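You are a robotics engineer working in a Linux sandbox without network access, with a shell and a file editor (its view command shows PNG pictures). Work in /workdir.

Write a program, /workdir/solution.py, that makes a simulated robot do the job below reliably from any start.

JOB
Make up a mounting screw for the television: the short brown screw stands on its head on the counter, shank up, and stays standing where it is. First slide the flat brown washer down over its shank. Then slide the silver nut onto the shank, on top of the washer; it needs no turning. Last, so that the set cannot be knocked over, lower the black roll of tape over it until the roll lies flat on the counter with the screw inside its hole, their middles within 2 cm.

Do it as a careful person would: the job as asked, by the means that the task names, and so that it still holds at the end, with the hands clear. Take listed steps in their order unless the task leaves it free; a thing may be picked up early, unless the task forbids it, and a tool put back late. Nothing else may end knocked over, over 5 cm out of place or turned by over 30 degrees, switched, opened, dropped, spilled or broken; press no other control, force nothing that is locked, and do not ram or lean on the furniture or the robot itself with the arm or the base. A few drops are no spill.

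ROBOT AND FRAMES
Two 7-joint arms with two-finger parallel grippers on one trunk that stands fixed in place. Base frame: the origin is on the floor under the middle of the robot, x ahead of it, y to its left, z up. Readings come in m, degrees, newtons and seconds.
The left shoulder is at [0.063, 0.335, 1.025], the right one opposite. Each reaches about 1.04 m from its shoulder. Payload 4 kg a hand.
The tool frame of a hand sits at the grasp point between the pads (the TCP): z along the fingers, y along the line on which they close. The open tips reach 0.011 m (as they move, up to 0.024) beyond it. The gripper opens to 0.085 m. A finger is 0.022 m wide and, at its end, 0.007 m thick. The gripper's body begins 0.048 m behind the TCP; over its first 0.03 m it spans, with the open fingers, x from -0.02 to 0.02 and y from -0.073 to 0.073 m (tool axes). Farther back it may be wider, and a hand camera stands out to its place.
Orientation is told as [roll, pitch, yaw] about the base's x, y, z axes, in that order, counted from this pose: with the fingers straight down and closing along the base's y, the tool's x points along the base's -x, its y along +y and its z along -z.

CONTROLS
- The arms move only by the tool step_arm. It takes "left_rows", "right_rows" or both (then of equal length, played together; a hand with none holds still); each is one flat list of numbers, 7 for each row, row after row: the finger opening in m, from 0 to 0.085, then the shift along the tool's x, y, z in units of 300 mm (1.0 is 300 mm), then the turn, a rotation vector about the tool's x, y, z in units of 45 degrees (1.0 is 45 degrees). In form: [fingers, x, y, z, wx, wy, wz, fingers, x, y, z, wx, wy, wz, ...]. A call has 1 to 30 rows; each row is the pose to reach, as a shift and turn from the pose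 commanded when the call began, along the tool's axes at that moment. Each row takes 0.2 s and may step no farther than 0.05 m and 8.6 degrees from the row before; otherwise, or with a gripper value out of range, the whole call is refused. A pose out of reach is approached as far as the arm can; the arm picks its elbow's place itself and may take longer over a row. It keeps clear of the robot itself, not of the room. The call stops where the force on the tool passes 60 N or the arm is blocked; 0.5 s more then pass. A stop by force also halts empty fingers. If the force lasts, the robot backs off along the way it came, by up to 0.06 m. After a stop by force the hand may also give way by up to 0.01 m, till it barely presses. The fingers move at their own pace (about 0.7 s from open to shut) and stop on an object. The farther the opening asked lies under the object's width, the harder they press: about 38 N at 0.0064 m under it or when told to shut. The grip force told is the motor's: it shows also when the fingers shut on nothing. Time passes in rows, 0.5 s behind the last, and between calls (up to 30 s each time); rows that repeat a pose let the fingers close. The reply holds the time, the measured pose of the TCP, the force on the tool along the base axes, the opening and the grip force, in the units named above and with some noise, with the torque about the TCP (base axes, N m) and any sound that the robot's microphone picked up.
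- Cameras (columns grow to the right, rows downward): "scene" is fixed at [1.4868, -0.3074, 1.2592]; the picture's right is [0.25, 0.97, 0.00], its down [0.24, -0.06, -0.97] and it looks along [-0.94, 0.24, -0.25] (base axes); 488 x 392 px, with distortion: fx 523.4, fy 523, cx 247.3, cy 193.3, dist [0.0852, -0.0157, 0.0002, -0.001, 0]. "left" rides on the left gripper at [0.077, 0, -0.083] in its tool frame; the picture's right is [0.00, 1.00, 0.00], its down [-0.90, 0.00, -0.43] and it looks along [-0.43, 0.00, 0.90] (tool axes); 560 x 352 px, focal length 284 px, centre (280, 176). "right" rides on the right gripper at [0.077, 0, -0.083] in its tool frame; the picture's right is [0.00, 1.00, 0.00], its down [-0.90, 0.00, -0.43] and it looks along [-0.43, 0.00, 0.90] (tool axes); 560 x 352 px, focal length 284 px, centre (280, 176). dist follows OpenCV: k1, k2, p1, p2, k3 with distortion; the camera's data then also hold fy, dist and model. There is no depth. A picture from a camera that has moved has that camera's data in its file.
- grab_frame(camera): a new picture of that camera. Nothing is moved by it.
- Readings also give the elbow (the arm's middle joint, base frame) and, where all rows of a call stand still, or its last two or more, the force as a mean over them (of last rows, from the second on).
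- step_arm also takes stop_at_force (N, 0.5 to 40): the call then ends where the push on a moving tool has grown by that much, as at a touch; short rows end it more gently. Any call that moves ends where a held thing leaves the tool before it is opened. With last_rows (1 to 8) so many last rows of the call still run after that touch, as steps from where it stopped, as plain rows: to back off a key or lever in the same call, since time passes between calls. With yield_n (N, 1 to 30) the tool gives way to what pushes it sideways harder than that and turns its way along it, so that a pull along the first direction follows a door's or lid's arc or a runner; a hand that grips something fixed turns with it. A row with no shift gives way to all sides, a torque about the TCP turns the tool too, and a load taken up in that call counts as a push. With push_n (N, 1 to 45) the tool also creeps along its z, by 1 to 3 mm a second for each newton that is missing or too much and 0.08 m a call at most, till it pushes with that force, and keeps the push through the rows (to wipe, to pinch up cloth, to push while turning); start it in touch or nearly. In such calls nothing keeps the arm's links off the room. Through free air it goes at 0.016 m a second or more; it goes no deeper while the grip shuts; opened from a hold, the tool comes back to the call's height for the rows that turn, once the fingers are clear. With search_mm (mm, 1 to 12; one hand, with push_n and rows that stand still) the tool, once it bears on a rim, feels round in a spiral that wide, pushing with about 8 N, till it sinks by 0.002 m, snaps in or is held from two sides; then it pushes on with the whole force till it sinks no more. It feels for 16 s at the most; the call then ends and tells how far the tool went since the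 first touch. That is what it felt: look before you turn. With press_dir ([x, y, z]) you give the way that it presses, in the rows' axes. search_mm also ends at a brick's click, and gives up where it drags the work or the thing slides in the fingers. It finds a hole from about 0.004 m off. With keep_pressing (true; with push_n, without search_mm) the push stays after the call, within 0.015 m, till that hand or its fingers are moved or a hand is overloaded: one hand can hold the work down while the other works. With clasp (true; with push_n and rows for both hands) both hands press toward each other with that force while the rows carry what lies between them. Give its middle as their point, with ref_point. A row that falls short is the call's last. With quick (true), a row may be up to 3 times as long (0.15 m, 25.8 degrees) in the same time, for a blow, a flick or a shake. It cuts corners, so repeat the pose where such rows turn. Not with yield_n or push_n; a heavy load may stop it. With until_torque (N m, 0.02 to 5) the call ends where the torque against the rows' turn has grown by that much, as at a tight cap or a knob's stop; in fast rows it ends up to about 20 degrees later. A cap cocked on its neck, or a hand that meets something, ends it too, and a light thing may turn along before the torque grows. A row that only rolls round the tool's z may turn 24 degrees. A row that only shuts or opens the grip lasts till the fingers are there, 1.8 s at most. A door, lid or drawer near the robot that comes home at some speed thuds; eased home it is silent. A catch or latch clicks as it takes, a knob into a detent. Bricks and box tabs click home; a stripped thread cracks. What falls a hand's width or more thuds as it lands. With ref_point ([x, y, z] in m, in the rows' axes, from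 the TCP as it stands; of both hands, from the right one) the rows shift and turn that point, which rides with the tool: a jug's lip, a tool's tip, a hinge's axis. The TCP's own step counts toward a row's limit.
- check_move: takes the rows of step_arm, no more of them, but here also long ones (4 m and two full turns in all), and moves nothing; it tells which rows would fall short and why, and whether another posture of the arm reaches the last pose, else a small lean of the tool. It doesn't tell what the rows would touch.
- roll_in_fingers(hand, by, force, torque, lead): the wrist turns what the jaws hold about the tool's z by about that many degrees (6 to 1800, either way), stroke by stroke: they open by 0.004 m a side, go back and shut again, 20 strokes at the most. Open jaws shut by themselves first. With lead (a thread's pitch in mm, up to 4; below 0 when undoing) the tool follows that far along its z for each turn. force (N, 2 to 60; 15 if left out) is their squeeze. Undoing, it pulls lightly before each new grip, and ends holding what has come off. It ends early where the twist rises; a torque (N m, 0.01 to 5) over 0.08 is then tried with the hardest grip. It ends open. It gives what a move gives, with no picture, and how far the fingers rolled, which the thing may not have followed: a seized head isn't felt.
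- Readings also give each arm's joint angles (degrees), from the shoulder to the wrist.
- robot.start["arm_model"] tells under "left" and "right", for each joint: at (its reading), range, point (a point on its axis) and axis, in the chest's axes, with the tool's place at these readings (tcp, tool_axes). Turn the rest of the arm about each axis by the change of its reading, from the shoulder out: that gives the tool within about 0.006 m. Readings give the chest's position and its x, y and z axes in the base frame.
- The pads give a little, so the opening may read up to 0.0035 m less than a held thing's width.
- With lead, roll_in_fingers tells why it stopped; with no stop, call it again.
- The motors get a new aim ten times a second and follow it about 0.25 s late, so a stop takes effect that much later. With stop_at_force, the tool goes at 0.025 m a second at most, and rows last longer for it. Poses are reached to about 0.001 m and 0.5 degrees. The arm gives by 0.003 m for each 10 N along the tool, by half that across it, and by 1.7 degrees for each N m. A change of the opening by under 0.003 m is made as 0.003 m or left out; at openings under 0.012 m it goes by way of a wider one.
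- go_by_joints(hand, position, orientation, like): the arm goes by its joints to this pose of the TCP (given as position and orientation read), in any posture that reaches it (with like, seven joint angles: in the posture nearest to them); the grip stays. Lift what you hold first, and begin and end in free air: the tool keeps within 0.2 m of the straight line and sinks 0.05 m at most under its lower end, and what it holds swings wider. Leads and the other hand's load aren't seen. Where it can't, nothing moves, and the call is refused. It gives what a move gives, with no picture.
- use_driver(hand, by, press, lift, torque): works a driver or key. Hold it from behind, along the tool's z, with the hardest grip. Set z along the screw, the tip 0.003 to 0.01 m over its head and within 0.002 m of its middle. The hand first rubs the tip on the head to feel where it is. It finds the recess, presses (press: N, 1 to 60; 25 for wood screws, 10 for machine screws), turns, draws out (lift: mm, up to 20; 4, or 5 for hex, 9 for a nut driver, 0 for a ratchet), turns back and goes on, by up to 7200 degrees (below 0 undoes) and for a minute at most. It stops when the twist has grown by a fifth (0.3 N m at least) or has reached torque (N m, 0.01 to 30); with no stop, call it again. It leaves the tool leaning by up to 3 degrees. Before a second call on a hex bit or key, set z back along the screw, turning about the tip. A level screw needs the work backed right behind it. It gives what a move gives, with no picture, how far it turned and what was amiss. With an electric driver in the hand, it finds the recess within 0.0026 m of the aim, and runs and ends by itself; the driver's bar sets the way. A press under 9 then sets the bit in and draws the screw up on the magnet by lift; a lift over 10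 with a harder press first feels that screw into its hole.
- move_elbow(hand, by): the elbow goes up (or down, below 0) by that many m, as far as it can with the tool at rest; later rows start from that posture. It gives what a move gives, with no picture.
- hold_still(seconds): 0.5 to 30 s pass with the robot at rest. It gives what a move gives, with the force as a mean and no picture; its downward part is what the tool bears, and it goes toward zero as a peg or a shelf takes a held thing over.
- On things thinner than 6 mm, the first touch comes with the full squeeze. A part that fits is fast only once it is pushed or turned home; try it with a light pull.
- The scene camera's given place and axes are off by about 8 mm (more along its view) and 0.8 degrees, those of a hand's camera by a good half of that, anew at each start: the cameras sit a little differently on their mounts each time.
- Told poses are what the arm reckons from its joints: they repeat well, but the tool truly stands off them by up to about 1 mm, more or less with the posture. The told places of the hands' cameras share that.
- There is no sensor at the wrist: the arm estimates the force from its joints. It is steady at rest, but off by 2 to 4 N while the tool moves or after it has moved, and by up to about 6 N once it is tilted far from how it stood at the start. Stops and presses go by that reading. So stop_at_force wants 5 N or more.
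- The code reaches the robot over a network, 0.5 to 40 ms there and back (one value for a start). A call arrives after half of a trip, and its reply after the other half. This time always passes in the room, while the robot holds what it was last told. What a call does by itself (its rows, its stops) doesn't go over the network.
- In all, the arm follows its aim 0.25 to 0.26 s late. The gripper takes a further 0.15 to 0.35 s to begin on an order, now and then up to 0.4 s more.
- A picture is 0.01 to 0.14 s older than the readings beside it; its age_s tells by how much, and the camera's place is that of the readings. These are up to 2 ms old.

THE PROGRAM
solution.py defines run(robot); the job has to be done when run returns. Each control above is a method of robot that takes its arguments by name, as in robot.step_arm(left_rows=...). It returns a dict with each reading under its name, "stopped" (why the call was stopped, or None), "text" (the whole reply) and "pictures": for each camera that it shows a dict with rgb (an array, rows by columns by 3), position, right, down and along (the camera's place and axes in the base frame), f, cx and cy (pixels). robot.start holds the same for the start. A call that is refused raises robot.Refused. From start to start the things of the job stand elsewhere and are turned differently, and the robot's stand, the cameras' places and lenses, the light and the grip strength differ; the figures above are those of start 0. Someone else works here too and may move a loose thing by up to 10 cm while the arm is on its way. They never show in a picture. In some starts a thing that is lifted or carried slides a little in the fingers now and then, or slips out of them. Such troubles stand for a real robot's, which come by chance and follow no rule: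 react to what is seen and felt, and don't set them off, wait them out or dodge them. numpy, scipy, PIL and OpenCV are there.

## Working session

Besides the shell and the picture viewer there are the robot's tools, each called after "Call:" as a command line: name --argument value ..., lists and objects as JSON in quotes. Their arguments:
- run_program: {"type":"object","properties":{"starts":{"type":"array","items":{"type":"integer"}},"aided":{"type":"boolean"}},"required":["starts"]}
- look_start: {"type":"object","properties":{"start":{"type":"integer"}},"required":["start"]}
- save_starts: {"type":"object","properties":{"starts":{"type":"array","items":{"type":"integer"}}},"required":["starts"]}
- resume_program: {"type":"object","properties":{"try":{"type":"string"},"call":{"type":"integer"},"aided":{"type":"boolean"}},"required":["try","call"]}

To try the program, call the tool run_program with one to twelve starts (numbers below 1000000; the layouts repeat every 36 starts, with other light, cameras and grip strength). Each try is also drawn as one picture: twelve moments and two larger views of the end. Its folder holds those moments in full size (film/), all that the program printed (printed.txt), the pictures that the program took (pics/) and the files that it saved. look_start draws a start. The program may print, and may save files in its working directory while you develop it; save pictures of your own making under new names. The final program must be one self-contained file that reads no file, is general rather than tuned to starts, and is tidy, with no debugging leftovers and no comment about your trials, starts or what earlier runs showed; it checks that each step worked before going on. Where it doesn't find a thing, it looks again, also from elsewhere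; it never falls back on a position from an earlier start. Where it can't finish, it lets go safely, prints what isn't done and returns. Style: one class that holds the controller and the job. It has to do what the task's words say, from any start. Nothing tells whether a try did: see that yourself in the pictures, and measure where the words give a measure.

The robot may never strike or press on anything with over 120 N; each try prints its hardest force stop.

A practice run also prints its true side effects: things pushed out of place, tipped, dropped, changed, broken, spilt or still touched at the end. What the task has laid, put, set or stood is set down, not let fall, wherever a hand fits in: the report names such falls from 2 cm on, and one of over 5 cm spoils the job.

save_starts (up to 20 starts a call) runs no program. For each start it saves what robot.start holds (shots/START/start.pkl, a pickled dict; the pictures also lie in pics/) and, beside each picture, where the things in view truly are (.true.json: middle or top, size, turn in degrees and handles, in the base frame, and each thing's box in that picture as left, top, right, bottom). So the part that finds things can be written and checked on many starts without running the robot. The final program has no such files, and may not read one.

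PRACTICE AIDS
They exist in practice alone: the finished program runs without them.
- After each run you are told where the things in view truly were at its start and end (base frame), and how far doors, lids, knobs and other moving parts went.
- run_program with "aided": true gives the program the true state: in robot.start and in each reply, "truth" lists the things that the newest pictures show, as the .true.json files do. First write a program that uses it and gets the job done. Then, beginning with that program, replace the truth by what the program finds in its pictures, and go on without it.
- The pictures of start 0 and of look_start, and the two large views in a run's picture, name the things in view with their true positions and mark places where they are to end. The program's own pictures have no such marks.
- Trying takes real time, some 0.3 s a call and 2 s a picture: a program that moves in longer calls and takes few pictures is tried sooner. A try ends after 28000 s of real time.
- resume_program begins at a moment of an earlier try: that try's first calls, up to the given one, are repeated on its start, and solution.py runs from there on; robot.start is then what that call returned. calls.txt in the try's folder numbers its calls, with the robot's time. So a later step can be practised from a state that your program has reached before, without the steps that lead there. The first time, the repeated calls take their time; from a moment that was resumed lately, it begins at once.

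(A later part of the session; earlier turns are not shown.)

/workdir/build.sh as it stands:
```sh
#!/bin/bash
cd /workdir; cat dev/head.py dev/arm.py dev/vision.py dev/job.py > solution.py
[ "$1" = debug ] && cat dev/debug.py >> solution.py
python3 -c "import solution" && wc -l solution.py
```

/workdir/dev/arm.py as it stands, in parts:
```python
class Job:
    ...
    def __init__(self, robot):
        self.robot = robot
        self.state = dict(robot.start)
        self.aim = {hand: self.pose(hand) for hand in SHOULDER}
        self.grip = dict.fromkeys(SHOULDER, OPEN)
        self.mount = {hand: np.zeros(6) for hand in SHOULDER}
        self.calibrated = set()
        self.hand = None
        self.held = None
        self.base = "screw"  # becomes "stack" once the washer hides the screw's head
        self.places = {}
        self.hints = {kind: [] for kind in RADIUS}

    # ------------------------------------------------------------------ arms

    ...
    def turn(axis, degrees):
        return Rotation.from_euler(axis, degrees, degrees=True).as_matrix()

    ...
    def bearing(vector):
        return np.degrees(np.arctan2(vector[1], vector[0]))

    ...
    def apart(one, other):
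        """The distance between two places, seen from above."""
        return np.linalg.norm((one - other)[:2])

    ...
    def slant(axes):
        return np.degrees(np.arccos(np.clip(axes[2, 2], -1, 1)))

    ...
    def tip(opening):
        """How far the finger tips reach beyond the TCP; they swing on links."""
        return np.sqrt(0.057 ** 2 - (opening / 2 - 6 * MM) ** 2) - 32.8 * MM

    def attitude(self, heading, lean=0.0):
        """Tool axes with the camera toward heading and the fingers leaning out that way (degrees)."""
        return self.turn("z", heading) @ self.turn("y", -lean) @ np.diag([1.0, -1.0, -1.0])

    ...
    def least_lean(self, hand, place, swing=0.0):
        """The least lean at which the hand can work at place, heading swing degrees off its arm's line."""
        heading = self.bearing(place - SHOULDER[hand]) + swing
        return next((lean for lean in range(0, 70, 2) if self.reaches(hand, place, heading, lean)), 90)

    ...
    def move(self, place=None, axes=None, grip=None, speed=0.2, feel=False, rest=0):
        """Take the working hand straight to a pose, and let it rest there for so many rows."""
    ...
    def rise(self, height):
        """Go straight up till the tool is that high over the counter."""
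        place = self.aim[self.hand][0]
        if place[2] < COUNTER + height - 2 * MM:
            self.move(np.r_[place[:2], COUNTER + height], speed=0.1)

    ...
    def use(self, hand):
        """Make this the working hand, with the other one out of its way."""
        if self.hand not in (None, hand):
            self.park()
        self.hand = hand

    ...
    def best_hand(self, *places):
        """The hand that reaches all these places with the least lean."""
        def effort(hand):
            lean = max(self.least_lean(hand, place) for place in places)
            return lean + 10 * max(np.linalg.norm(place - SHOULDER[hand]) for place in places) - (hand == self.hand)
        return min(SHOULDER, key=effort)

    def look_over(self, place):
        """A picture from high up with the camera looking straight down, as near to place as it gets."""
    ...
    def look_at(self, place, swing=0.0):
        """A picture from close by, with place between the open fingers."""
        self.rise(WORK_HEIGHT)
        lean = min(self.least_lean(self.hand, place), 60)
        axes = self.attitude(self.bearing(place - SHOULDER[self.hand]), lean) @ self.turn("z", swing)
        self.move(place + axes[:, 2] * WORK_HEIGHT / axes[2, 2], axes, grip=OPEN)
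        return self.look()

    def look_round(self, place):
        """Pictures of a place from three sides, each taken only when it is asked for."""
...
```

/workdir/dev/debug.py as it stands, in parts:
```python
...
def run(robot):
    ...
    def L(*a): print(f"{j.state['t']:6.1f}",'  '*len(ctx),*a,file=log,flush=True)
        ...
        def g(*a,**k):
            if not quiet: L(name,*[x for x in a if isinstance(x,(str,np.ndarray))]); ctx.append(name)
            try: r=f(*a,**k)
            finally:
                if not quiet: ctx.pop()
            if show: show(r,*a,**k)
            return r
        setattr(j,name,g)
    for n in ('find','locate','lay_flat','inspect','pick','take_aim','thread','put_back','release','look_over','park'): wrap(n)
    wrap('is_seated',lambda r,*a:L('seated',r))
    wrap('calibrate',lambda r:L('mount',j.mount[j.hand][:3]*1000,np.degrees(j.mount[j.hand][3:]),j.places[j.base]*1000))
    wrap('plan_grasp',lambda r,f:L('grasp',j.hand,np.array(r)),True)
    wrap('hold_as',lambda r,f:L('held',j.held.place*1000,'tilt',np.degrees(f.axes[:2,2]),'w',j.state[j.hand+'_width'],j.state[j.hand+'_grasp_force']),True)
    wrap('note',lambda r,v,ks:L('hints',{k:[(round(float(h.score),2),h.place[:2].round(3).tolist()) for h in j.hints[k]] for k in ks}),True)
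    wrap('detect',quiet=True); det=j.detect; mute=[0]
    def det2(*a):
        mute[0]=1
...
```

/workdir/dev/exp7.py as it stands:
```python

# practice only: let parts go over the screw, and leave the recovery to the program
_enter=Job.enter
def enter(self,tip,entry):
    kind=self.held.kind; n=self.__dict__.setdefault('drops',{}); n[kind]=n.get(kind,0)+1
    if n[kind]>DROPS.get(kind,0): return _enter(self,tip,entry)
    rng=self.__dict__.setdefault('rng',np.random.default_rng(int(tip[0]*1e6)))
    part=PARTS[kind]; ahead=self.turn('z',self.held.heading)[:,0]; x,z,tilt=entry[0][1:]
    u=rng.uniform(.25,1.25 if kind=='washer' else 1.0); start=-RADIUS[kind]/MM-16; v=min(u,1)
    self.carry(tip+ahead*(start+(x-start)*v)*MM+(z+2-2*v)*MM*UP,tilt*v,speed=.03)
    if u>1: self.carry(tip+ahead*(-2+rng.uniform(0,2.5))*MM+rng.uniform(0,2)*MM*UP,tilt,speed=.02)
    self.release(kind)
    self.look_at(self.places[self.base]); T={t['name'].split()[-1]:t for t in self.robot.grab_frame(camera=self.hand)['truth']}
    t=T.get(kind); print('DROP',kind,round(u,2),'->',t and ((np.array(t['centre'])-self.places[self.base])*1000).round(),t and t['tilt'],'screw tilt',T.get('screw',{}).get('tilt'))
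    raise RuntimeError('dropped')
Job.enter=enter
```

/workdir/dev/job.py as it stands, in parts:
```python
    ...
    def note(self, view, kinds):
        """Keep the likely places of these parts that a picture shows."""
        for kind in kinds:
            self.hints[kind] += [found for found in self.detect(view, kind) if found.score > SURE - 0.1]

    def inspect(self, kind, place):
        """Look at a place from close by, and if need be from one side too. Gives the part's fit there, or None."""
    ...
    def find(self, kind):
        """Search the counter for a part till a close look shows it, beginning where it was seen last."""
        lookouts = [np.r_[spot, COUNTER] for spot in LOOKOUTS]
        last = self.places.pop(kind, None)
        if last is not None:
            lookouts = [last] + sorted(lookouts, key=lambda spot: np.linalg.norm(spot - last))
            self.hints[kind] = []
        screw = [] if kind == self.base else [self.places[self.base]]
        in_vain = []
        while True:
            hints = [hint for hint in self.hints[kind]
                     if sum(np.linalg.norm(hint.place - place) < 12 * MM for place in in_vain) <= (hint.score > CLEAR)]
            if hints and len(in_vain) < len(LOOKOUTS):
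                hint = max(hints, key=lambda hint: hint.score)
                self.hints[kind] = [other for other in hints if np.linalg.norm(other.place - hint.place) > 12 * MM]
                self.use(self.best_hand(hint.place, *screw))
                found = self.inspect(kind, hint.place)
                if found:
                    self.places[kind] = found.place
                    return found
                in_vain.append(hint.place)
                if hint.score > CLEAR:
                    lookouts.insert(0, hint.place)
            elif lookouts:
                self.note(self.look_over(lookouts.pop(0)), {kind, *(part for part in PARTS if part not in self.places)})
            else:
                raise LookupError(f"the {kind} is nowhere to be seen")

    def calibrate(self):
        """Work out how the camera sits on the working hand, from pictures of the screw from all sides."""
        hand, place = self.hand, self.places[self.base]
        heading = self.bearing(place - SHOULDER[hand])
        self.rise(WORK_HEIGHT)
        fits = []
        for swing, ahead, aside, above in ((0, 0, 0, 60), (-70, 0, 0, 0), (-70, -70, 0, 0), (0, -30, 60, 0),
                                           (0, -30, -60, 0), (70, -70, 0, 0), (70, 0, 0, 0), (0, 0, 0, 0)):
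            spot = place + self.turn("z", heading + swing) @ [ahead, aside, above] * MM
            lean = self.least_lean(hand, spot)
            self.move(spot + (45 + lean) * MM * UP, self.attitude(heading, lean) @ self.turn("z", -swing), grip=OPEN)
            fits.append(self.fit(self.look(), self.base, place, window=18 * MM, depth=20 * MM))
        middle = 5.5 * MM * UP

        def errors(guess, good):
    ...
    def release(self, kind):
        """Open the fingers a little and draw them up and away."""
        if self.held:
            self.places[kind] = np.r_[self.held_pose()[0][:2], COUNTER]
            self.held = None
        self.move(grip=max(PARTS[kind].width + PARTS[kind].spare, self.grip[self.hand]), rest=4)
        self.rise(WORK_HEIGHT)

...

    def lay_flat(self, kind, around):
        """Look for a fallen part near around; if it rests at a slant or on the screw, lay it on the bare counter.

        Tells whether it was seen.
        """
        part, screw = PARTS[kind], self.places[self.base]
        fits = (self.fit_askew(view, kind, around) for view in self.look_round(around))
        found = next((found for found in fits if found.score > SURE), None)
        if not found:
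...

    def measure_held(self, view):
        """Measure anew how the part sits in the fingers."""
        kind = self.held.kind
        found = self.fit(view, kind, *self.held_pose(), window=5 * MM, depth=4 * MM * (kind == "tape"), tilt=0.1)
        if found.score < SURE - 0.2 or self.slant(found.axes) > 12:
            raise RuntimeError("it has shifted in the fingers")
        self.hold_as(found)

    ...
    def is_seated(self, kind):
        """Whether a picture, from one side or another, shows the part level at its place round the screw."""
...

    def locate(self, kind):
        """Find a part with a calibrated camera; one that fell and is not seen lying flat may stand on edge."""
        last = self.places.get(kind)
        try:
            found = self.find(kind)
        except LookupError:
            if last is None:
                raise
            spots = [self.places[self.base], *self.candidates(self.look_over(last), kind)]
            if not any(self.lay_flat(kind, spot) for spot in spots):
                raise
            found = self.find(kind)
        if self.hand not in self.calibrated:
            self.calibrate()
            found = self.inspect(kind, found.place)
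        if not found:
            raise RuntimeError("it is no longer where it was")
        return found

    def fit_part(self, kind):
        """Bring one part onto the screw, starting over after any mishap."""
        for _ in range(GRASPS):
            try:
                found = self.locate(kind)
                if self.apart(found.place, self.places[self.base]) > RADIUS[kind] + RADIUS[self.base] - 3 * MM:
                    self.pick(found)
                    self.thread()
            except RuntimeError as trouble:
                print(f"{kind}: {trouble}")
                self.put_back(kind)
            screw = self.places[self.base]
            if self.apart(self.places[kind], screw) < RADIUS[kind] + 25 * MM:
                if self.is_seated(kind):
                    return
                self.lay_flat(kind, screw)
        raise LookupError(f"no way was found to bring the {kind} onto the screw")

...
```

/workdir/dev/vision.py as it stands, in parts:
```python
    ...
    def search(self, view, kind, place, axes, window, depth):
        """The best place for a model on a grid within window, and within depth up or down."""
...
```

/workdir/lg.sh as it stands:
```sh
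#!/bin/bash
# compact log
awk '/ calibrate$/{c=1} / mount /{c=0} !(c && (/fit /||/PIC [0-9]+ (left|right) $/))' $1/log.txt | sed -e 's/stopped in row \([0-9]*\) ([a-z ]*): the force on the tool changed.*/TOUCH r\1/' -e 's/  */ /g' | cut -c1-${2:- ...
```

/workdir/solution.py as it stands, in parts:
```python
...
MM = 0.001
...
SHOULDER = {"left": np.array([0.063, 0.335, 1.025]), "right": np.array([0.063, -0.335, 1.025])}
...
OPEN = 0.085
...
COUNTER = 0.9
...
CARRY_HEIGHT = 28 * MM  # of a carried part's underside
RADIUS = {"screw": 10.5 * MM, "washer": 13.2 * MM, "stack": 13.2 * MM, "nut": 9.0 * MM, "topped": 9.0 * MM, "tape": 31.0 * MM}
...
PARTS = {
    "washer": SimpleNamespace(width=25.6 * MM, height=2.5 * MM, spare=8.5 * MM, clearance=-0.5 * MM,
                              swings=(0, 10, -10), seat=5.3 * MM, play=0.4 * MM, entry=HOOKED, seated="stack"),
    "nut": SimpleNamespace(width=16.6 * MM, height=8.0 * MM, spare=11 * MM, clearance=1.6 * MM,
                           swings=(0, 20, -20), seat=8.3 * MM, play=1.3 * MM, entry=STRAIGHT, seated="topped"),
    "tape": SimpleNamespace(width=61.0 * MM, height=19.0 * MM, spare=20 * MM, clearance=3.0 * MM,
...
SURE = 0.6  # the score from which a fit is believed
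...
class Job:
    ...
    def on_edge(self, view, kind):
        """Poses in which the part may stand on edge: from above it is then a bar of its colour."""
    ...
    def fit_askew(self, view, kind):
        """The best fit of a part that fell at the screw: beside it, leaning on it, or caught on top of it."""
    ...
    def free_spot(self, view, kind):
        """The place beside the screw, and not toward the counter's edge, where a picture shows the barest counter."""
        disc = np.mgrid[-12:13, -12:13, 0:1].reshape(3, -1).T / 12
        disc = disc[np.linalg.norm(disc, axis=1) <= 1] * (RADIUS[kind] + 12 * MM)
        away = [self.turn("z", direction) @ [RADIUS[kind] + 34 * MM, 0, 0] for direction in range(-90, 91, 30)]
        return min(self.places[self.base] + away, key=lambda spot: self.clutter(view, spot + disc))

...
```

```bash
cd /workdir; cp -r dev dev_backup_2; cat > /tmp/p1.py <<'EOF'
import re
def sub(path, old, new):
    s=open(path).read()
    assert s.count(old)==1, (path, s.count(old), old[:60])
    open(path,'w').write(s.replace(old,new))
def between(path, a, b, new):
    s=open(path).read()
    assert s.count(a)==1 and s.count(b)==1, (path,a,b,s.count(a),s.count(b))
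    i,j=s.index(a),s.index(b)
    open(path,'w').write(s[:i]+new+s[j:])
sub('dev/arm.py','''        self.hints = {kind: [] for kind in RADIUS}
''','''        self.hints = {kind: [] for kind in RADIUS}
        self.overviews = []  # the pictures of the latest search
''')
J='dev/job.py'
sub(J,"        in_vain = []\n","        in_vain, self.overviews = [], []\n")
sub(J,'''                self.note(self.look_over(lookouts.pop(0)), {kind, *(part for part in PARTS if part not in self.places)})
''','''                self.use(self.best_hand(lookouts[0]))
                self.overviews.append(self.look_over(lookouts.pop(0)))
                self.note(self.overviews[-1], {kind, *(part for part in PARTS if part not in self.places)})
''')
sub(J,'''    def calibrate(self):
''','''    def find_askew(self, kind):
        """Look from all sides for a part that fell at the screw. Gives its fit, or None."""
        screw = self.places[self.base]
        self.use(self.best_hand(screw))
        fits = (self.fit_askew(view, kind) for view in self.look_round(screw))
        return next((found for found in fits if found.score > SURE), None)

    def find_on_edge(self, kind):
        """Look again wherever the latest search suggests that a part stands on edge. Gives its pose, or None."""
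        screw = self.places[self.base]

        def sightings(view):
            return [seen for seen in self.on_edge(view, kind)
                    if self.apart(seen.middle, screw) > RADIUS[self.base] + 3 * MM]

        guesses = sorted((seen for view in self.overviews for seen in sightings(view)), key=lambda seen: -seen.score)
        for guess in guesses[:6]:
            self.use(self.best_hand(guess.middle, screw))
            self.calibrate()
            for seen in sightings(self.look_over(guess.middle)):
                if seen.score > SURE / 2 and self.apart(seen.middle, guess.middle) < 15 * MM:
                    return seen
        return None

    def calibrate(self):
''')
sub(J,'''        hand, place = self.hand, self.places[self.base]
        heading = self.bearing(place - SHOULDER[hand])
''','''        hand, place = self.hand, self.places[self.base]
        if hand in self.calibrated:
            return
        heading = self.bearing(place - SHOULDER[hand])
''')
between(J,"    def lay_flat(self, kind, around):","    def measure_held(self, view):",'''    def lay_flat(self, kind, found):
        """Lay a fallen part on the bare counter, unless it lies there already."""
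        part, screw = PARTS[kind], self.places[self.base]
        tilt, gap = self.slant(found.axes), self.apart(found.middle, screw) - RADIUS[kind] - RADIUS[self.base]
        place = self.places[kind] = np.r_[found.middle[:2], COUNTER]
        if tilt < 10 and gap > -3 * MM:
            return
        if gap < 15 * MM:
            self.places[kind] = self.free_spot(self.look_at(screw), kind)
        # The fingers take it at the two ends of its level diameter.
        downhill = self.bearing(found.axes[:, 2] if tilt > 10 else found.middle - screw)
        line, lean = self.bearing(place - SHOULDER[self.hand]), min(self.least_lean(self.hand, place), 60)
        axes = self.attitude(line, lean) @ self.turn("z", 90 - (downhill - line + 90) % 180)
        reach = self.tip(part.width)
        point = found.middle + self.turn("z", downhill) @ [4 * MM, 0, -3 * MM] - axes[:, 2] * reach
        height = COUNTER + CARRY_HEIGHT + reach + RADIUS[kind] * np.sin(np.radians(tilt))
        self.rise(height + 15 * MM - COUNTER)
        self.move(np.r_[point[:2], height + 15 * MM], axes, grip=min(part.width + 20 * MM, OPEN))
        self.move(point, speed=0.025, feel=True)
        self.move(grip=part.width - 8 * MM, rest=4)
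        if abs(self.state[self.hand + "_width"] - part.width) < 5 * MM:
            self.move(np.r_[point[:2], height], speed=0.03)
            # What stood upright is set down at a slant, so that it topples.
            axes = self.attitude(line, lean + (0 if tilt < 75 else 45 if lean < 25 else -45))
            point = self.places[kind] - axes[:, 2] * reach
            self.move(np.r_[point[:2], height], axes, speed=0.1)
            self.move(point, speed=0.025, feel=True)
        self.release(kind)

''')
between(J,"    def locate(self, kind):","    def fit_part(self, kind):",'''    def locate(self, kind):
        """Find a part with a calibrated camera; one that fell and is not seen lying flat may stand on edge."""
        handled = kind in self.places
        try:
            found = self.find(kind)
        except LookupError:
            fallen = handled and (self.find_on_edge(kind) or self.find_askew(kind))
            if not fallen:
                raise
            self.lay_flat(kind, fallen)
            raise RuntimeError("it had to be laid flat") from None
        if self.hand not in self.calibrated:
            self.calibrate()
            found = self.inspect(kind, found.place)
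        if not found:
            raise RuntimeError("it is no longer where it was")
        return found

''')
sub(J,'''            if self.apart(self.places[kind], screw) < RADIUS[kind] + 25 * MM:
                if self.is_seated(kind):
                    return
                self.lay_flat(kind, screw)
''','''            if self.apart(self.places.setdefault(kind, screw), screw) < RADIUS[kind] + 20 * MM:
                if self.is_seated(kind):
                    return
                fallen = self.find_askew(kind)
                if fallen:
                    self.lay_flat(kind, fallen)
''')
sub('dev/debug.py',"'find','locate','lay_flat',","'find','locate','lay_flat','find_askew','find_on_edge',")
EOF
python3 /tmp/p1.py && ./build.sh debug && cat dev/exp7.py >> solution.py && echo "DROPS={'washer':3,'nut':3,'tape':3}" >> solution.py && python3 -c "import solution; print('ok')"
```

```text
992 solution.py
ok
```

Call:
run_program --starts '[10,0,3,7,11,2,9,14]' --aided true

```text
start 10: the program ran to its end; ended at 634 s after 446 calls; force stops 0; side effects: nut tipped; picture: runs/023_start10/film.png
truly, at the start (base frame, m): tube washer middle [0.459, 0.238, 0.901], turned 168.0 degrees; tube screw middle [0.432, 0.156, 0.911], turned -90.0 degrees; nut middle [0.436, -0.147, 0.904], turned 93.0 degrees; insulating tape middle [0.726, -0.098, 0.909], turned 10.0 degrees; counter front strip top [0.46, 0.025, 0.9], turned -90.0 degrees
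truly, at the end (base frame, m): tube washer middle [0.434, 0.155, 0.908], turned 172.0 degrees; tube screw middle [0.433, 0.155, 0.911], turned -90.0 degrees; nut middle [0.41, 0.148, 0.908], turned 117.0 degrees; insulating tape middle [0.726, -0.098, 0.909], turned 10.0 degrees; counter front strip top [0.46, 0.025, 0.9], turned -90.0 degrees
DROP washer 0.6 -> [-8.  4. 12.] 63 screw tilt 0
washer: dropped
washer: it is no longer where it was
DROP washer 1.24 -> [-1.  1. 22.] 37 screw tilt 0
washer: dropped
DROP washer 0.43 -> [-15.   8.   6.] 20 screw tilt 0
washer: dropped
nut: it slipped out of the fingers
DROP nut 0.42 -> [-18.   4.   9.] 49 screw tilt 0
nut: dropped
DROP nut 0.81 -> [-23.  -7.   8.] 90 screw tilt 0
nut: dropped
Not done: nut, tape not in place; the nut is nowhere to be seen

start 0: the program ran to its end; ended at 629 s after 423 calls; force stops 0; side effects: nut on the floor; picture: runs/023_start0/film.png
truly, at the start (base frame, m): tube washer middle [0.606, 0.117, 0.901], turned 55.0 degrees; tube screw middle [0.501, 0.189, 0.911], turned -90.0 degrees; nut middle [0.489, 0.061, 0.904], turned 131.0 degrees; insulating tape middle [0.743, -0.255, 0.909], turned -43.0 degrees; counter front strip top [0.56, 0.075, 0.9], turned -90.0 degrees
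truly, at the end (base frame, m): tube washer middle [0.503, 0.188, 0.908], turned 87.0 degrees; tube screw middle [0.503, 0.188, 0.911], turned -89.0 degrees; insulating tape middle [0.743, -0.255, 0.909], turned -43.0 degrees; counter front strip top [0.56, 0.075, 0.9], turned -90.0 degrees; enamel mug middle [0.52, -0.555, 0.94], turned -180.0 degrees
DROP washer 0.76 -> [-37.  12.   1.] 180 screw tilt 0
washer: dropped
DROP washer 1.23 -> [-1.  1. 22.] 149 screw tilt 0
washer: dropped
DROP washer 0.59 -> [-28.  -9.   1.] 0 screw tilt 0
washer: dropped
washer: it slipped out of the fingers
nut: it slipped out of the fingers
nut: it had to be laid flat
Not done: nut, tape not in place; the nut is nowhere to be seen

start 3: the program ran to its end; ended at 530 s after 372 calls; force stops 0; side effects: nut tipped; picture: runs/023_start3/film.png
truly, at the start (base frame, m): tube washer middle [0.475, 0.081, 0.901], turned -25.0 degrees; tube screw middle [0.523, -0.134, 0.911], turned -90.0 degrees; nut middle [0.584, -0.184, 0.904], turned -19.0 degrees; insulating tape middle [0.744, -0.365, 0.909], turned -94.0 degrees; counter front strip top [0.51, -0.025, 0.9], turned -90.0 degrees; cross-head screwdriver middle [0.876, 0.23, 0.913], turned 16.0 degrees; flat screwdriver middle [0.827, 0.337, 0.912], turned 32.0 degrees; black rag middle [0.904, 0.053, 0.91], its own corners [[0.748, 0.068, 0.903], [0.897, -0.096, 0.903], [1.063, 0.06, 0.901], [0.903, 0.104, 0.908]], 60% lying open; lid middle [0.59, -0.655, 1.11], turned -90.0 degrees
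truly, at the end (base frame, m): tube washer middle [0.525, -0.134, 0.908], turned -52.0 degrees; tube screw middle [0.525, -0.134, 0.911], turned -89.0 degrees; nut middle [0.5, -0.139, 0.908], turned -67.0 degrees; insulating tape middle [0.744, -0.365, 0.909], turned -94.0 degrees; counter front strip top [0.51, -0.025, 0.9], turned -90.0 degrees; enamel mug middle [0.47, -0.655, 0.94], turned 180.0 degrees; lid middle [0.59, -0.655, 1.11], turned -90.0 degrees; water bottle middle [0.59, -0.655, 1.006], turned -90.0 degrees
DROP washer 0.67 -> [-29. -25.   1.] 180 screw tilt 0
washer: dropped
DROP washer 0.89 -> [-18. -12.   5.] 164 screw tilt 0
washer: dropped
DROP washer 0.6 -> [-36. -25.   1.] 0 screw tilt 0
washer: dropped
DROP nut 0.54 -> [-48. -52.   4.] 0 screw tilt 0
nut: dropped
DROP nut 0.4 -> [-25.  -6.   8.] 90 screw tilt 0
nut: dropped
Not done: nut, tape not in place; the nut is nowhere to be seen

start 7: the program ran to its end; ended at 497 s after 356 calls; force stops 0; side effects: nut tipped; picture: runs/023_start7/film.png
truly, at the start (base frame, m): tube washer middle [0.409, -0.074, 0.901], turned -69.0 degrees; tube screw middle [0.505, -0.042, 0.911], turned -90.0 degrees; nut middle [0.598, -0.124, 0.904], turned 146.0 degrees; insulating tape middle [0.823, -0.313, 0.909], turned 34.0 degrees; counter front strip top [0.51, -0.025, 0.9], turned -90.0 degrees
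truly, at the end (base frame, m): tube washer middle [0.506, -0.041, 0.908], turned -158.0 degrees; nut middle [0.485, -0.031, 0.908], turned -94.0 degrees; insulating tape middle [0.823, -0.313, 0.909], turned 34.0 degrees; counter front strip top [0.51, -0.025, 0.9], turned -90.0 degrees; enamel mug middle [0.47, -0.655, 0.94], turned 180.0 degrees; lid middle [0.59, -0.655, 1.11], turned -90.0 degrees; water bottle middle [0.59, -0.655, 1.006], turned -90.0 degrees
DROP washer 0.54 -> [-11.  19.   5.] 15 screw tilt 0
washer: dropped
DROP washer 0.6 -> [21. 16.  1.] 0 screw tilt 0
washer: dropped
DROP washer 0.29 -> [-22. -10.   1.] 0 screw tilt 0
washer: dropped
DROP nut 0.62 -> [-21.  10.   8.] 90 screw tilt 0
nut: dropped
Not done: nut, tape not in place; the nut is nowhere to be seen

start 11: the program ran to its end; ended at 690 s after 475 calls; force stops 0; side effects: nut tipped; picture: runs/023_start11/film.png
truly, at the start (base frame, m): tube washer middle [0.525, 0.219, 0.901], turned -110.0 degrees; tube screw middle [0.453, -0.04, 0.911], turned -90.0 degrees; nut middle [0.477, -0.28, 0.904], turned -44.0 degrees; insulating tape middle [0.752, -0.176, 0.909], turned -125.0 degrees; counter front strip top [0.51, -0.025, 0.9], turned -90.0 degrees
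truly, at the end (base frame, m): tube washer middle [0.454, -0.041, 0.908], turned -118.0 degrees; tube screw middle [0.454, -0.042, 0.911], turned -90.0 degrees; nut middle [0.431, -0.064, 0.908], turned -179.0 degrees; insulating tape middle [0.752, -0.176, 0.909], turned -125.0 degrees; counter front strip top [0.51, -0.025, 0.9], turned -90.0 degrees; enamel mug middle [0.47, -0.655, 0.94], turned 180.0 degrees; lid middle [0.59, -0.655, 1.11], turned -90.0 degrees; water bottle middle [0.59, -0.655, 1.006], turned -90.0 degrees
DROP washer 0.31 -> [-15.  17.   1.] 0 screw tilt 0
washer: dropped
DROP washer 0.65 -> [17.  5.  5.] 18 screw tilt 0
washer: dropped
DROP washer 1.06 -> [-21.  28.   1.] 180 screw tilt 0
washer: dropped
DROP nut 0.61 -> [-64. -36.   4.] 180 screw tilt 0
nut: dropped
DROP nut 0.6 -> [-17.  -9.   9.] 133 screw tilt 0
nut: dropped
DROP nut 0.8 -> [-24. -22.   8.] 90 screw tilt 0
nut: dropped
Not done: nut, tape not in place; the nut is nowhere to be seen

start 2: the program ran to its end; ended at 470 s after 336 calls; force stops 0; side effects: nut tipped; picture: runs/023_start2/film.png
truly, at the start (base frame, m): tube washer middle [0.411, 0.263, 0.901], turned 173.0 degrees; tube screw middle [0.481, 0.197, 0.911], turned -90.0 degrees; nut middle [0.444, -0.028, 0.904], turned -172.0 degrees; insulating tape middle [0.807, -0.236, 0.909], turned -132.0 degrees; counter front strip top [0.51, 0.025, 0.9], turned -90.0 degrees
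truly, at the end (base frame, m): tube washer middle [0.483, 0.196, 0.908], turned -65.0 degrees; tube screw middle [0.483, 0.196, 0.911], turned -92.0 degrees; nut middle [0.488, 0.22, 0.908], turned -14.0 degrees; insulating tape middle [0.807, -0.236, 0.909], turned -132.0 degrees; counter front strip top [0.51, 0.025, 0.9], turned -90.0 degrees; enamel mug middle [0.47, -0.605, 0.94], turned 180.0 degrees; lid middle [0.59, -0.605, 1.11], turned -90.0 degrees; water bottle middle [0.59, -0.605, 1.006], turned -90.0 degrees; kettle lid middle [0.478, -0.755, 1.037], turned 180.0 degrees
DROP washer 0.89 -> [-28.   4.   1.] 180 screw tilt 0
washer: dropped
DROP washer 0.96 -> [-34.   5.   1.] 0 screw tilt 0
washer: dropped
DROP washer 1.21 -> [-14. -10.   6.] 161 screw tilt 0
washer: dropped
DROP nut 0.82 -> [ 5. 24.  8.] 90 screw tilt 0
nut: dropped
Not done: nut, tape not in place; the nut is nowhere to be seen

start 9: the program ran to its end; ended at 907 s after 604 calls; force stops 0; side effects: none; picture: runs/023_start9/film.png
truly, at the start (base frame, m): tube washer middle [0.45, 0.367, 0.901], turned -155.0 degrees; tube screw middle [0.505, 0.119, 0.911], turned -90.0 degrees; nut middle [0.431, -0.017, 0.904], turned -151.0 degrees; insulating tape middle [0.843, -0.217, 0.909], turned -2.0 degrees; counter front strip top [0.51, 0.075, 0.9], turned -90.0 degrees
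truly, at the end (base frame, m): tube washer middle [0.491, 0.12, 0.913], turned -114.0 degrees; tube screw middle [0.508, 0.117, 0.911], turned -88.0 degrees; nut middle [0.431, -0.017, 0.904], turned -151.0 degrees; insulating tape middle [0.843, -0.217, 0.909], turned -2.0 degrees; counter front strip top [0.51, 0.075, 0.9], turned -90.0 degrees; water bottle middle [0.59, -0.555, 1.006], turned -90.0 degrees
DROP washer 0.95 -> [-8.  3. 12.] 63 screw tilt 0
washer: dropped
DROP washer 0.53 -> [-15.  10.   5.] 16 screw tilt 0
washer: dropped
DROP washer 0.66 -> [-12.   8.  13.] 90 screw tilt 0
washer: dropped
washer: it had to be laid flat
washer: it had to be laid flat
washer: it had to be laid flat
washer: it had to be laid flat
washer: it had to be laid flat
washer: it had to be laid flat
washer: it had to be laid flat
Not done: washer, nut, tape not in place; no way was found to bring the washer onto the screw

start 14: the program ran to its end; ended at 506 s after 359 calls; force stops 0; side effects: nut tipped; picture: runs/023_start14/film.png
truly, at the start (base frame, m): tube washer middle [0.523, 0.126, 0.901], turned 178.0 degrees; tube screw middle [0.552, 0.014, 0.911], turned -90.0 degrees; nut middle [0.586, -0.16, 0.904], turned -63.0 degrees; insulating tape middle [0.856, -0.177, 0.909], turned 23.0 degrees; counter front strip top [0.56, -0.025, 0.9], turned -90.0 degrees
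truly, at the end (base frame, m): tube washer middle [0.555, 0.013, 0.908], turned -138.0 degrees; tube screw middle [0.554, 0.012, 0.911], turned -90.0 degrees; nut middle [0.546, -0.012, 0.908], turned -12.0 degrees; insulating tape middle [0.856, -0.177, 0.909], turned 23.0 degrees; counter front strip top [0.56, -0.025, 0.9], turned -90.0 degrees; enamel mug middle [0.52, -0.655, 0.94], turned 180.0 degrees; lid middle [0.64, -0.655, 1.11], turned -90.0 degrees
DROP washer 0.49 -> [-18.   7.   5.] 17 screw tilt 0
washer: dropped
DROP washer 0.53 -> [  1. -27.   1.] 0 screw tilt 0
washer: dropped
DROP washer 0.83 -> [-34.  22.   1.] 180 screw tilt 0
washer: dropped
DROP nut 0.6 -> [ -8. -24.   8.] 90 screw tilt 0
nut: dropped
Not done: nut, tape not in place; the nut is nowhere to be seen
```

```bash
cd /workdir; ./lg.sh runs/023_start0 | awk '/locate nut/{c=1} c' | grep -v " fit " | head -150
```

```text
 326.7 locate nut
 326.7 find nut
 326.7 inspect nut [0.5 0.06 0.9 ]
 329.2 PIC 59 left 
 329.2 pick
 329.2 grasp left [-49.17 0. ]
 331.8 PIC 60 left 
 331.8 grasp nut [0.49 0.06 0.9 ]
 333.4 move [-0.6 -0.01 -0.36] [0.5, -0.9, -1.1] 0.0276 
 335.2 move [-0.4 0.09 8.04] [0.3, -0.7, -0.3] 0.0276 TOUCH r7
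 337.9 gripped 0 0.016 [0.6, 0.9, -1.0]
 338.9 PIC 61 left 
 338.9 held [ 0.6 0.05 25.8 ] tilt [0. 0.] w 0.016 23.1
 340.2 move [-0.3 -0.3 0.6] [-0.2, -0.7, -2.1] 0.0097 stopped in row 3 (left hand): the held thing left the tool; the commanded pose is now the 
 340.2 *** nut: it slipped out of the fingers
 340.2 put_back nut
 340.2 release nut
 343.0 locate nut
 343.0 find nut
 343.0 look_over [0.49 0.06 0.9 ]
 345.4 PIC 62 left {'nut': ([0.472, 0.041, 0.908], 90)}
 345.4 hints {'tape': [(0.99, [0.74, -0.26])], 'nut': []}
 345.4 look_over [0.55 0. 0.9 ]
 348.1 PIC 63 left 
 348.1 hints {'tape': [(0.99, [0.74, -0.26])], 'nut': []}
 348.1 look_over [0.47 0.2 0.9 ]
 351.7 PIC 64 left 
 351.7 hints {'tape': [(0.99, [0.74, -0.26])], 'nut': []}
 351.7 park
 354.2 look_over [ 0.4 -0.08 0.9 ]
 357.8 PIC 65 right 
 357.8 hints {'tape': [(0.99, [0.74, -0.26])], 'nut': []}
 357.8 park
 360.6 look_over [0.68 0.18 0.9 ]
 364.9 PIC 66 left 
 364.9 hints {'tape': [(0.99, [0.74, -0.26])], 'nut': []}
 364.9 park
 369.0 look_over [ 0.47 -0.22 0.9 ]
 371.9 PIC 67 right 
 371.9 hints {'tape': [(0.99, [0.74, -0.26])], 'nut': []}
 371.9 park
 374.3 look_over [0.6 0.33 0.9 ]
 378.4 PIC 68 left 
 378.4 hints {'tape': [(0.99, [0.74, -0.26])], 'nut': []}
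 378.4 park
 381.8 look_over [ 0.78 -0.03 0.9 ]
 386.6 PIC 69 right 
 386.6 hints {'tape': [(0.99, [0.74, -0.26])], 'nut': []}
 386.6 park
 390.9 look_over [0.4 0.36 0.9 ]
 393.7 PIC 70 left 
 393.7 hints {'tape': [(0.99, [0.74, -0.26])], 'nut': []}
 393.7 park
 395.9 look_over [ 0.68 -0.22 0.9 ]
 399.9 PIC 71 right 
 399.9 hints {'tape': [(0.99, [0.74, -0.26]), (0.96, [0.746, -0.251])], 'nut': []}
 399.9 look_over [ 0.42 -0.36 0.9 ]
 403.4 PIC 72 right 
 403.4 hints {'tape': [(0.99, [0.74, -0.26]), (0.96, [0.746, -0.251])], 'nut': []}
 403.4 look_over [ 0.62 -0.36 0.9 ]
 406.3 PIC 73 right 
 406.3 hints {'tape': [(0.99, [0.74, -0.26]), (0.96, [0.746, -0.251]), (0.99, [0.746, -0.252])], 'nut': []}
 406.3 look_over [ 0.85 -0.2 0.9 ]
 409.8 PIC 74 right 
 409.8 hints {'tape': [(0.99, [0.74, -0.26]), (0.96, [0.746, -0.251]), (0.99, [0.746, -0.252]), (0.96, [0.746, -0.251])], 'nut': []}
 409.8 find_on_edge nut
 409.8 park
 433.9 calibrate
 433.9 mount [2.45 1.03 1.54] [-0.01 -0.03 0.25] [502.9 188.49 900. ]
 433.9 look_over [0.47 0.04 0.91]
 437.9 PIC 75 left 
 437.9 lay_flat nut
 444.0 move [ 0.24 -0.26 -0.45] [-0.7, 0.1, -1.3] 0.0364 
 446.0 move [1.24 0.04 2.75] [0.1, 0.3, 2.4] 0.0168 
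 450.4 move [0.88 0.24 0.55] [-2.7, -0.2, -2.6] 0.0088 stopped in row 9 (left hand): the held thing left the tool; the commanded pose is now the 
 452.8 move [-0.02 0.14 7.82] [-2.0, -0.7, -0.2] 0.0088 TOUCH r9
 452.8 release nut
 455.9 *** nut: it had to be laid flat
 455.9 put_back nut
 455.9 release nut
 457.4 locate nut
 457.4 find nut
 457.4 look_over [0.47 0.04 0.9 ]
 460.0 PIC 76 left {'nut': ([0.446, -0.288, 0.004], 0)}
 460.0 hints {'tape': [(0.99, [0.74, -0.26]), (0.96, [0.746, -0.251]), (0.99, [0.746, -0.252]), (0.96, [0.746, -0.251])], 'nut': []}
 460.0 look_over [0.55 0. 0.9 ]
 463.4 PIC 77 left 
 463.4 hints {'tape': [(0.99, [0.74, -0.26]), (0.96, [0.746, -0.251]), (0.99, [0.746, -0.252]), (0.96, [0.746, -0.251])], 'nut': []}
 463.4 park
 467.8 look_over [ 0.4 -0.08 0.9 ]
 471.2 PIC 78 right 
 471.2 hints {'tape': [(0.99, [0.74, -0.26]), (0.96, [0.746, -0.251]), (0.99, [0.746, -0.252]), (0.96, [0.746, -0.251])], 'nut': []}
 471.2 park
 474.0 look_over [0.47 0.2 0.9 ]
 477.1 PIC 79 left 
 477.1 hints {'tape': [(0.99, [0.74, -0.26]), (0.96, [0.746, -0.251]), (0.99, [0.746, -0.252]), (0.96, [0.746, -0.251])], 'nut': []}
 477.1 look_over [0.68 0.18 0.9 ]
 481.1 PIC 80 left 
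 481.1 hints {'tape': [(0.99, [0.74, -0.26]), (0.96, [0.746, -0.251]), (0.99, [0.746, -0.252]), (0.96, [0.746, -0.251])], 'nut': []}
 481.1 park
 484.5 look_over [ 0.47 -0.22 0.9 ]
 487.7 PIC 81 right 
 487.7 hints {'tape': [(0.99, [0.74, -0.26]), (0.96, [0.746, -0.251]), (0.99, [0.746, -0.252]), (0.96, [0.746, -0.251])], 'nut': []}
 487.7 look_over [ 0.78 -0.03 0.9 ]
 491.7 PIC 82 right 
 491.7 hints {'tape': [(0.99, [0.74, -0.26]), (0.96, [0.746, -0.251]), (0.99, [0.746, -0.252]), (0.96, [0.746, -0.251])], 'nut': []}
 491.7 park
 496.0 look_over [0.6 0.33 0.9 ]
 499.6 PIC 83 left 
 499.6 hints {'tape': [(0.99, [0.74, -0.26]), (0.96, [0.746, -0.251]), (0.99, [0.746, -0.252]), (0.96, [0.746, -0.251])], 'nut': []}
 499.6 look_over [0.4 0.36 0.9 ]
 503.0 PIC 84 left 
 503.0 hints {'tape': [(0.99, [0.74, -0.26]), (0.96, [0.746, -0.251]), (0.99, [0.746, -0.252]), (0.96, [0.746, -0.251])], 'nut': []}
 503.0 park
 505.3 look_over [ 0.68 -0.22 0.9 ]
 509.8 PIC 85 right 
 509.8 hints {'tape': [(0.99, [0.74, -0.26]), (0.96, [0.746, -0.251]), (0.99, [0.746, -0.252]), (0.96, [0.746, -0.251]), (0.96, [0.746, -0.251])], 'nut': []}
 509.8 look_over [ 0.42 -0.36 0.9 ]
 514.0 PIC 86 right 
 514.0 hints {'tape': [(0.99, [0.74, -0.26]), (0.96, [0.746, -0.251]), (0.99, [0.746, -0.252]), (0.96, [0.746, -0.251]), (0.96, [0.746, -0.251])], 'nut': []}
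 514.0 look_over [ 0.62 -0.36 0.9 ]
 517.6 PIC 87 right 
 517.6 hints {'tape': [(0.99, [0.74, -0.26]), (0.96, [0.746, -0.251]), (0.99, [0.746, -0.252]), (0.96, [0.746, -0.251]), (0.96, [0.746, -0.251]), (0.99, [0.746, -0.251])]
 517.6 look_over [ 0.85 -0.2 0.9 ]
 521.1 PIC 88 right 
 521.1 hints {'tape': [(0.99, [0.74, -0.26]), (0.96, [0.746, -0.251]), (0.99, [0.746, -0.252]), (0.96, [0.746, -0.251]), (0.96, [0.746, -0.251]), (0.99, [0.746, -0.251]),
 521.1 find_on_edge nut
 521.1 calibrate
 545.6 move [-1.4 -0.99 -2.5 ] [2.0, 0.1, 0.2] 0.0853 
 568.0 mount [-0.86 2.5 -2.26] [-0.31 0.13 -0.06] [503. 188.58 900. ]
 568.0 look_over [ 0.43 -0.42 0.91]
 573.2 move [1.56 0.14 2.8 ] [1.0, 1.1, -0.4] 0.0853 
 574.2 PIC 97 right 
 574.2 calibrate
 574.2 mount [-0.86 2.5 -2.26] [-0.31 0.13 -0.06] [503. 188.58 900. ]
 574.2 look_over [ 0.43 -0.37 0.91]
 577.9 PIC 98 right 
 577.9 calibrate
 577.9 mount [-0.86 2.5 -2.26] [-0.31 0.13 -0.06] [503. 188.58 900. ]
 577.9 look_over [ 0.43 -0.43 0.91]
 581.5 PIC 99 right 
 581.5 calibrate
 581.5 mount [-0.86 2.5 -2.26] [-0.31 0.13 -0.06] [503. 188.58 900. ]
 581.5 look_over [ 0.43 -0.3 0.91]
 585.7 PIC 100 right 
 585.7 park
 589.3 calibrate
 589.3 mount [2.45 1.03 1.54] [-0.01 -0.03 0.25] [503. 188.58 900. ]
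 589.3 look_over [ 0.43 -0.07 0.91]
 594.2 PIC 101 left 
```

```bash
cd /workdir; cat fr.py; cat dev/vlib.py
```

```text
import sys,pickle,numpy as np,cv2
run=sys.argv[1]; F=pickle.load(open(run+'/frames.pkl','rb'))
ids=[int(x) for x in sys.argv[2].split(',')]
box=[int(x) for x in sys.argv[3].split(',')] if len(sys.argv)>3 else [180,130,380,300]
z=float(sys.argv[4]) if len(sys.argv)>4 else 2.4
T=[]
for i in ids:
    im=F[i]['rgb'][box[1]:box[3],box[0]:box[2]]
    im=cv2.resize(im,None,fx=z,fy=z,interpolation=cv2.INTER_CUBIC)
    im=np.ascontiguousarray((255*(im/255.)**0.75).astype(np.uint8))
    cv2.putText(im,f"{i} w={F[i]['width']}",(4,16),0,.55,(255,255,0),1); T.append(im)
n=max(1,min(len(T),1450//T[0].shape[1]))
while len(T)%n: T.append(np.zeros_like(T[0]))
cv2.imwrite('view/a.png',np.vstack([np.hstack(T[i:i+n]) for i in range(0,len(T),n)])[...,::-1])
import pickle,json,sys,time,glob
sys.path.insert(0,'/workdir'); from mont import mont
src=''.join(open('/workdir/dev/'+f+'.py').read() for f in ('head','arm','vision'))
exec(src)
class V(Job):
    def __init__(self):
        self.mount={"left":np.zeros(6),"right":np.zeros(6)}; self.calibrated=set()
    def view(self,f):
        w=self.make_view(f['hand'],f,f['p'],f['R'],f['width']); w.rgb=f['rgb']; return w
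np.set_printoptions(suppress=True,precision=2,linewidth=200)
NAMES={'screw':'tube screw','washer':'tube washer','nut':'nut','tape':'insulating tape'}
def ori2R(o): return Rotation.from_euler('xyz',o,degrees=True).as_matrix()@np.diag([-1.,1,-1])
def draw(v,fit,s=5,r=40,gap=None,text='',dots=True):
    view=fit.view
    u,w=v.project(view,fit.place+[0,0,.005])
    im=cv2.cvtColor(view.rgb,cv2.COLOR_RGB2BGR)
    M=np.array([[s,0,-(u-r)*s],[0,s,-(w-r)*s]],float)
    c=cv2.warpAffine(im,M,(int(2*r*s),int(2*r*s)),flags=cv2.INTER_CUBIC)
    t=v.trace(view,fit.kind,fit.place,fit.axes); px=t[1] if t else []
    if dots:
      for p in px: cv2.circle(c,tuple(int(round(x)) for x in M@[*p,1]),1,(0,255,0),-1)
    cv2.putText(c,f'{fit.kind} {fit.score:.2f} {text}',(3,14),0,.45,(0,255,255))
    return c
def load(pat):
    for d in sorted(glob.glob(pat)):
        for i,f in enumerate(pickle.load(open(d+'/frames.pkl','rb'))):
            f['T']={t['name']:t for t in f['truth']}; f['id']=f"{d.split('start')[1]}.{i}"
            yield f
```

```bash
cd /workdir; cat > /tmp/slips.py <<'EOF'
import glob,re
for d in sorted(glob.glob('runs/0*_start*')):
    try: L=open(d+'/log.txt').read().split('\n')
    except: continue
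    for i,l in enumerate(L):
        m=re.search(r'\*\*\* (\w+): it slipped',l)
        if m:
            k=m[1]
            g=[x for x in L[:i] if 'gripped' in x][-1]
            tg=float(g.split()[0])
            gr=[x for x in L[:i] if f'grasp {k} [' in x]
            mv=[x for x in L[:i] if ' move ' in x][-1]
            before=[re.search(rf"'{k}': \((\[[^\]]*\]), (\w+)",x) for x in L[:i]]; before=[b for b in before if b]
            after=[re.search(rf"'{k}': \((\[[^\]]*\]), (\w+)",x) for x in L[i:]]; after=[b for b in after if b]
            print(d[5:],k,'dt',round(float(l.split()[0])-tg,1),before[-1].groups() if before else '',after[0].groups() if after else '', re.sub(r'\s+',' ',mv)[-110:-60])
EOF
python3 /tmp/slips.py
```

```text
Traceback (most recent call last):
  File "/tmp/slips.py", line 9, in <module>
    g=[x for x in L[:i] if 'gripped' in x][-1]
      ~~~~~~~~~~~~~~~~~~~~~~~~~~~~~~~~~~~~^^^^
IndexError: list index out of range
```

```bash
cd /workdir; sed -i "s/g=\[x for x in L\[:i\] if 'gripped' in x\]\[-1\]/g=([x for x in L[:i] if 'gripped' in x] or ['0'])[-1]/; s/mv=\[x for x in L\[:i\] if ' move ' in x\]\[-1\]/mv=([x for x in L[:i] if ' move ' in x] or [''])[-1]/" /tmp/slips.py; python3 /tmp/slips.py
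```

```text
011_start16 washer dt 159.8 ('[0.421, -0.226, 0.93]', '1') ('[0.446, -0.218, 0.921]', '61') 4] [0.3, 1.0, -0.1] stopped in row 4 (right hand):
011_start34 washer dt 75.6 ('[0.655, 0.059, 0.902]', '1') ('[0.669, 0.056, 0.901]', '180') ] [-1.2, -0.7, 0.5] stopped in row 5 (left hand): 
011_start34 tape dt 262.7 ('[0.927, -0.121, 0.91]', '0') ('[0.717, 0.003, 0.909]', '0') 
011_start34 tape dt 286.6 ('[0.717, 0.004, 0.91]', '0') ('[0.717, 0.003, 0.909]', '0') ] [-0.8, -1.8, 3.7] stopped in row 5 (left hand): 
018_start13 washer dt 2.4 ('[0.63, 0.044, 0.902]', '0') ('[0.629, 0.044, 0.901]', '0') , 0.3, -0.4] 0.0152 stopped in row 3 (left hand): 
018_start13 nut dt 4.4 ('[0.468, -0.357, 0.904]', '0') ('[0.477, -0.133, 0.904]', '0')  -1.0, -0.8] 0.0085 stopped in row 8 (right hand):
018_start13 tape dt 3.1 ('[0.723, -0.12, 0.91]', '0') ('[0.714, -0.123, 0.909]', '0') , -1.0, 0.4] 0.0536 stopped in row 1 (right hand):
018_start17 nut dt 2.3 ('[0.429, -0.174, 0.904]', '0') ('[0.436, -0.176, 0.904]', '180')  -0.5, -1.8] 0.0084 stopped in row 3 (right hand):
018_start17 nut dt 3.2 ('[0.435, -0.176, 0.904]', '180') ('[0.49, -0.212, 0.904]', '180') , 0.2, -0.3] 0.0084 stopped in row 2 (right hand):
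018_start18 washer dt 7.0 ('[0.539, -0.263, 0.928]', '0') ('[0.575, -0.281, 0.901]', '0')  -0.2, -2.1] 0.0178 stopped in row 5 (right hand):
019_start18 washer dt 6.5 ('[0.54, -0.263, 0.929]', '0') ('[0.555, -0.278, 0.901]', '0')  -0.4, -1.5] 0.0181 stopped in row 3 (right hand):
019_start8 washer dt 4.3 ('[0.563, 0.309, 0.902]', '0') ('[0.52, 0.052, 0.901]', '0') , 0.2, -0.9] 0.0176 stopped in row 9 (left hand): 
021_start0 washer dt 3.5 ('[0.606, 0.117, 0.901]', '0') ('[0.519, 0.16, 0.901]', '180')  -0.3, -1.0] 0.0176 stopped in row 4 (left hand): 
021_start10 washer dt 3.5 ('[0.46, 0.112, 0.902]', '0') ('[0.394, 0.161, 0.901]', '0') 3, 0.7, 0.2] 0.0149 stopped in row 2 (left hand): 
022_start0 washer dt 3.3 ('[0.606, 0.117, 0.902]', '0') ('[0.532, 0.173, 0.901]', '0')  -1.5, -2.1] 0.0176 stopped in row 4 (left hand): 
023_start0 washer dt 4.1 ('[0.474, 0.18, 0.902]', '0') ('[0.479, 0.209, 0.901]', '0') , 0.1, -2.5] 0.0148 stopped in row 2 (left hand): 
023_start0 nut dt 2.3 ('[0.489, 0.061, 0.904]', '0') ('[0.472, 0.041, 0.908]', '90')  -0.7, -2.1] 0.0097 stopped in row 3 (left hand): 
023_start10 nut dt 4.2 ('[0.436, -0.147, 0.904]', '0') ('[0.428, 0.093, 0.904]', '0')  -1.4, -0.6] 0.0084 stopped in row 7 (left hand): 
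```

```bash
cd /workdir; grep -h " held " runs/018*/log.txt runs/019*/log.txt runs/023*/log.txt | sed 's/.* w //' | sort | uniq -c | awk '{printf "%s:%s/%s  ", $1,$2,$3}' | fold -w 200; echo; grep -h "gripped" runs/018*/log.txt runs/019*/log.txt runs/023*/log.txt | awk '{print $3,$4}' | sort | uniq -c | awk '{printf "%s:%s/%s  ", $1,$2,$3}' | fold -w 200
```

```text
1:74.9/move  1:84.1/move  1:84.6/move  1:92.8/move  1:119.6/move  1:148.5/move  1:166.5/move  1:191.7/move  1:248.9/move  1:264.4/move  1:340.2/move  1:348.8/move  1:450.4/move  1:0.0158/13.5  1:0.015
8/13.6  1:0.0158/15.2  1:0.0158/15.5  1:0.0158/15.8  1:0.0158/16.3  1:0.0158/20.7  1:0.0159/24.0  1:0.0159/27.1  1:0.0159/27.4  1:0.0159/28.7  1:0.0159/29.2  1:0.0159/29.5  1:0.016/15.2  1:0.016/15.4 
 1:0.016/23.1  2:0.016/25.9  2:0.016/26.0  1:0.016/26.6  1:0.016/26.7  1:0.016/28.1  1:0.0161/14.8  1:0.0161/14.9  1:0.0161/15.8  1:0.0161/16.1  1:0.0161/16.3  1:0.0161/19.2  1:0.0161/19.8  1:0.0161/2
0.8  1:0.0161/22.2  1:0.0161/22.4  1:0.0161/27.6  1:0.0161/28.0  1:0.0161/36.2  1:0.0161/36.6  1:0.0163/14.6  1:0.0163/14.8  1:0.0163/24.6  1:0.0163/25.6  1:0.0163/25.8  1:0.0163/27.0  1:0.0163/27.2  
1:0.0163/28.0  1:0.0163/28.5  2:0.0163/29.4  2:0.0164/17.4  1:0.0164/20.1  1:0.0164/20.2  1:0.0164/21.0  1:0.0164/21.2  1:0.0164/31.0  1:0.0164/31.4  2:0.0164/36.1  1:0.0166/15.1  1:0.0166/16.3  1:0.0
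166/21.3  1:0.0255/19.7  2:0.0255/20.5  1:0.0255/27.8  1:0.0255/28.0  1:0.0255/28.1  3:0.0255/28.3  1:0.0255/28.6  1:0.0255/28.8  1:0.0255/33.9  1:0.0255/34.5  1:0.0255/37.7  3:0.0255/38.1  1:0.0255/3
8.2  1:0.0255/38.3  2:0.0256/20.4  1:0.0256/20.5  3:0.0256/20.7  1:0.0256/21.2  1:0.0256/21.6  1:0.0256/21.9  1:0.0256/24.6  2:0.0256/24.8  2:0.0256/24.9  2:0.0256/25.0  2:0.0256/25.2  1:0.0256/25.3  
1:0.0256/25.4  2:0.0256/25.5  1:0.0256/25.6  1:0.0256/25.8  2:0.0256/26.2  1:0.0256/26.5  1:0.0256/26.8  1:0.0256/26.9  1:0.0256/28.2  2:0.0256/28.4  1:0.0256/29.8  1:0.0256/30.2  1:0.0256/31.0  1:0.0
256/31.1  1:0.0256/31.3  1:0.0256/31.4  1:0.0256/31.5  1:0.0256/31.7  1:0.0256/32.2  1:0.0256/32.7  2:0.0256/33.0  1:0.0256/36.7  3:0.0256/37.0  2:0.0256/37.1  1:0.0256/37.6  1:0.0257/21.0  1:0.0257/2
1.5  1:0.0257/27.8  1:0.0257/27.9  2:0.0257/28.1  2:0.0257/28.2  1:0.0257/28.4  1:0.0257/28.8  1:0.0257/36.1  1:0.0257/36.4  1:0.0259/20.2  1:0.0259/20.7  1:0.026/21.9  1:0.026/22.0  1:0.026/33.6  1:0
.026/34.2  1:0.026/37.1  1:0.026/37.3  1:0.0263/25.3  1:0.0263/25.4  1:0.0263/38.0  1:0.0263/38.5  1:0.0264/24.5  1:0.0264/24.7  1:0.0599/19.9  1:0.06/20.1  1:0.06/20.2  1:0.06/32.0  1:0.06/32.3  1:0.
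0605/20.5  1:0.0608/21.6  1:0.0611/38.2  1:0.0611/38.3  1:0.0616/31.6  1:0.0616/33.3  1:0.0616/34.0  1:0.0619/25.1  1:0.0619/25.4  1:0.0619/25.6  1:0.0619/25.7  1:0.0619/43.4  1:0.0619/43.5  1:0.062/2
1.4  1:0.062/21.7  1:0.062/28.3  1:0.062/28.7  1:0.062/32.4  
5:-10/0.0255  3:-10/0.0256  3:-10/0.0257  1:-10/0.0259  3:-10/0.026  2:-10/0.0263  1:-10/0.0264  3:0/0.0158  6:0/0.0159  6:0/0.016  9:0/0.0161  8:0/0.0163  6:0/0.0164  2:0/0.0166  1:0/0.017  1:0/0.017
6  2:0/0.018  1:0/0.0181  15:0/0.0256  1:0/0.0257  2:0/0.06  1:0/0.0605  1:0/0.0608  1:0/0.0611  1:0/0.0616  3:0/0.0619  3:0/0.062  5:10/0.0255  8:10/0.0256  2:10/0.0257  
```

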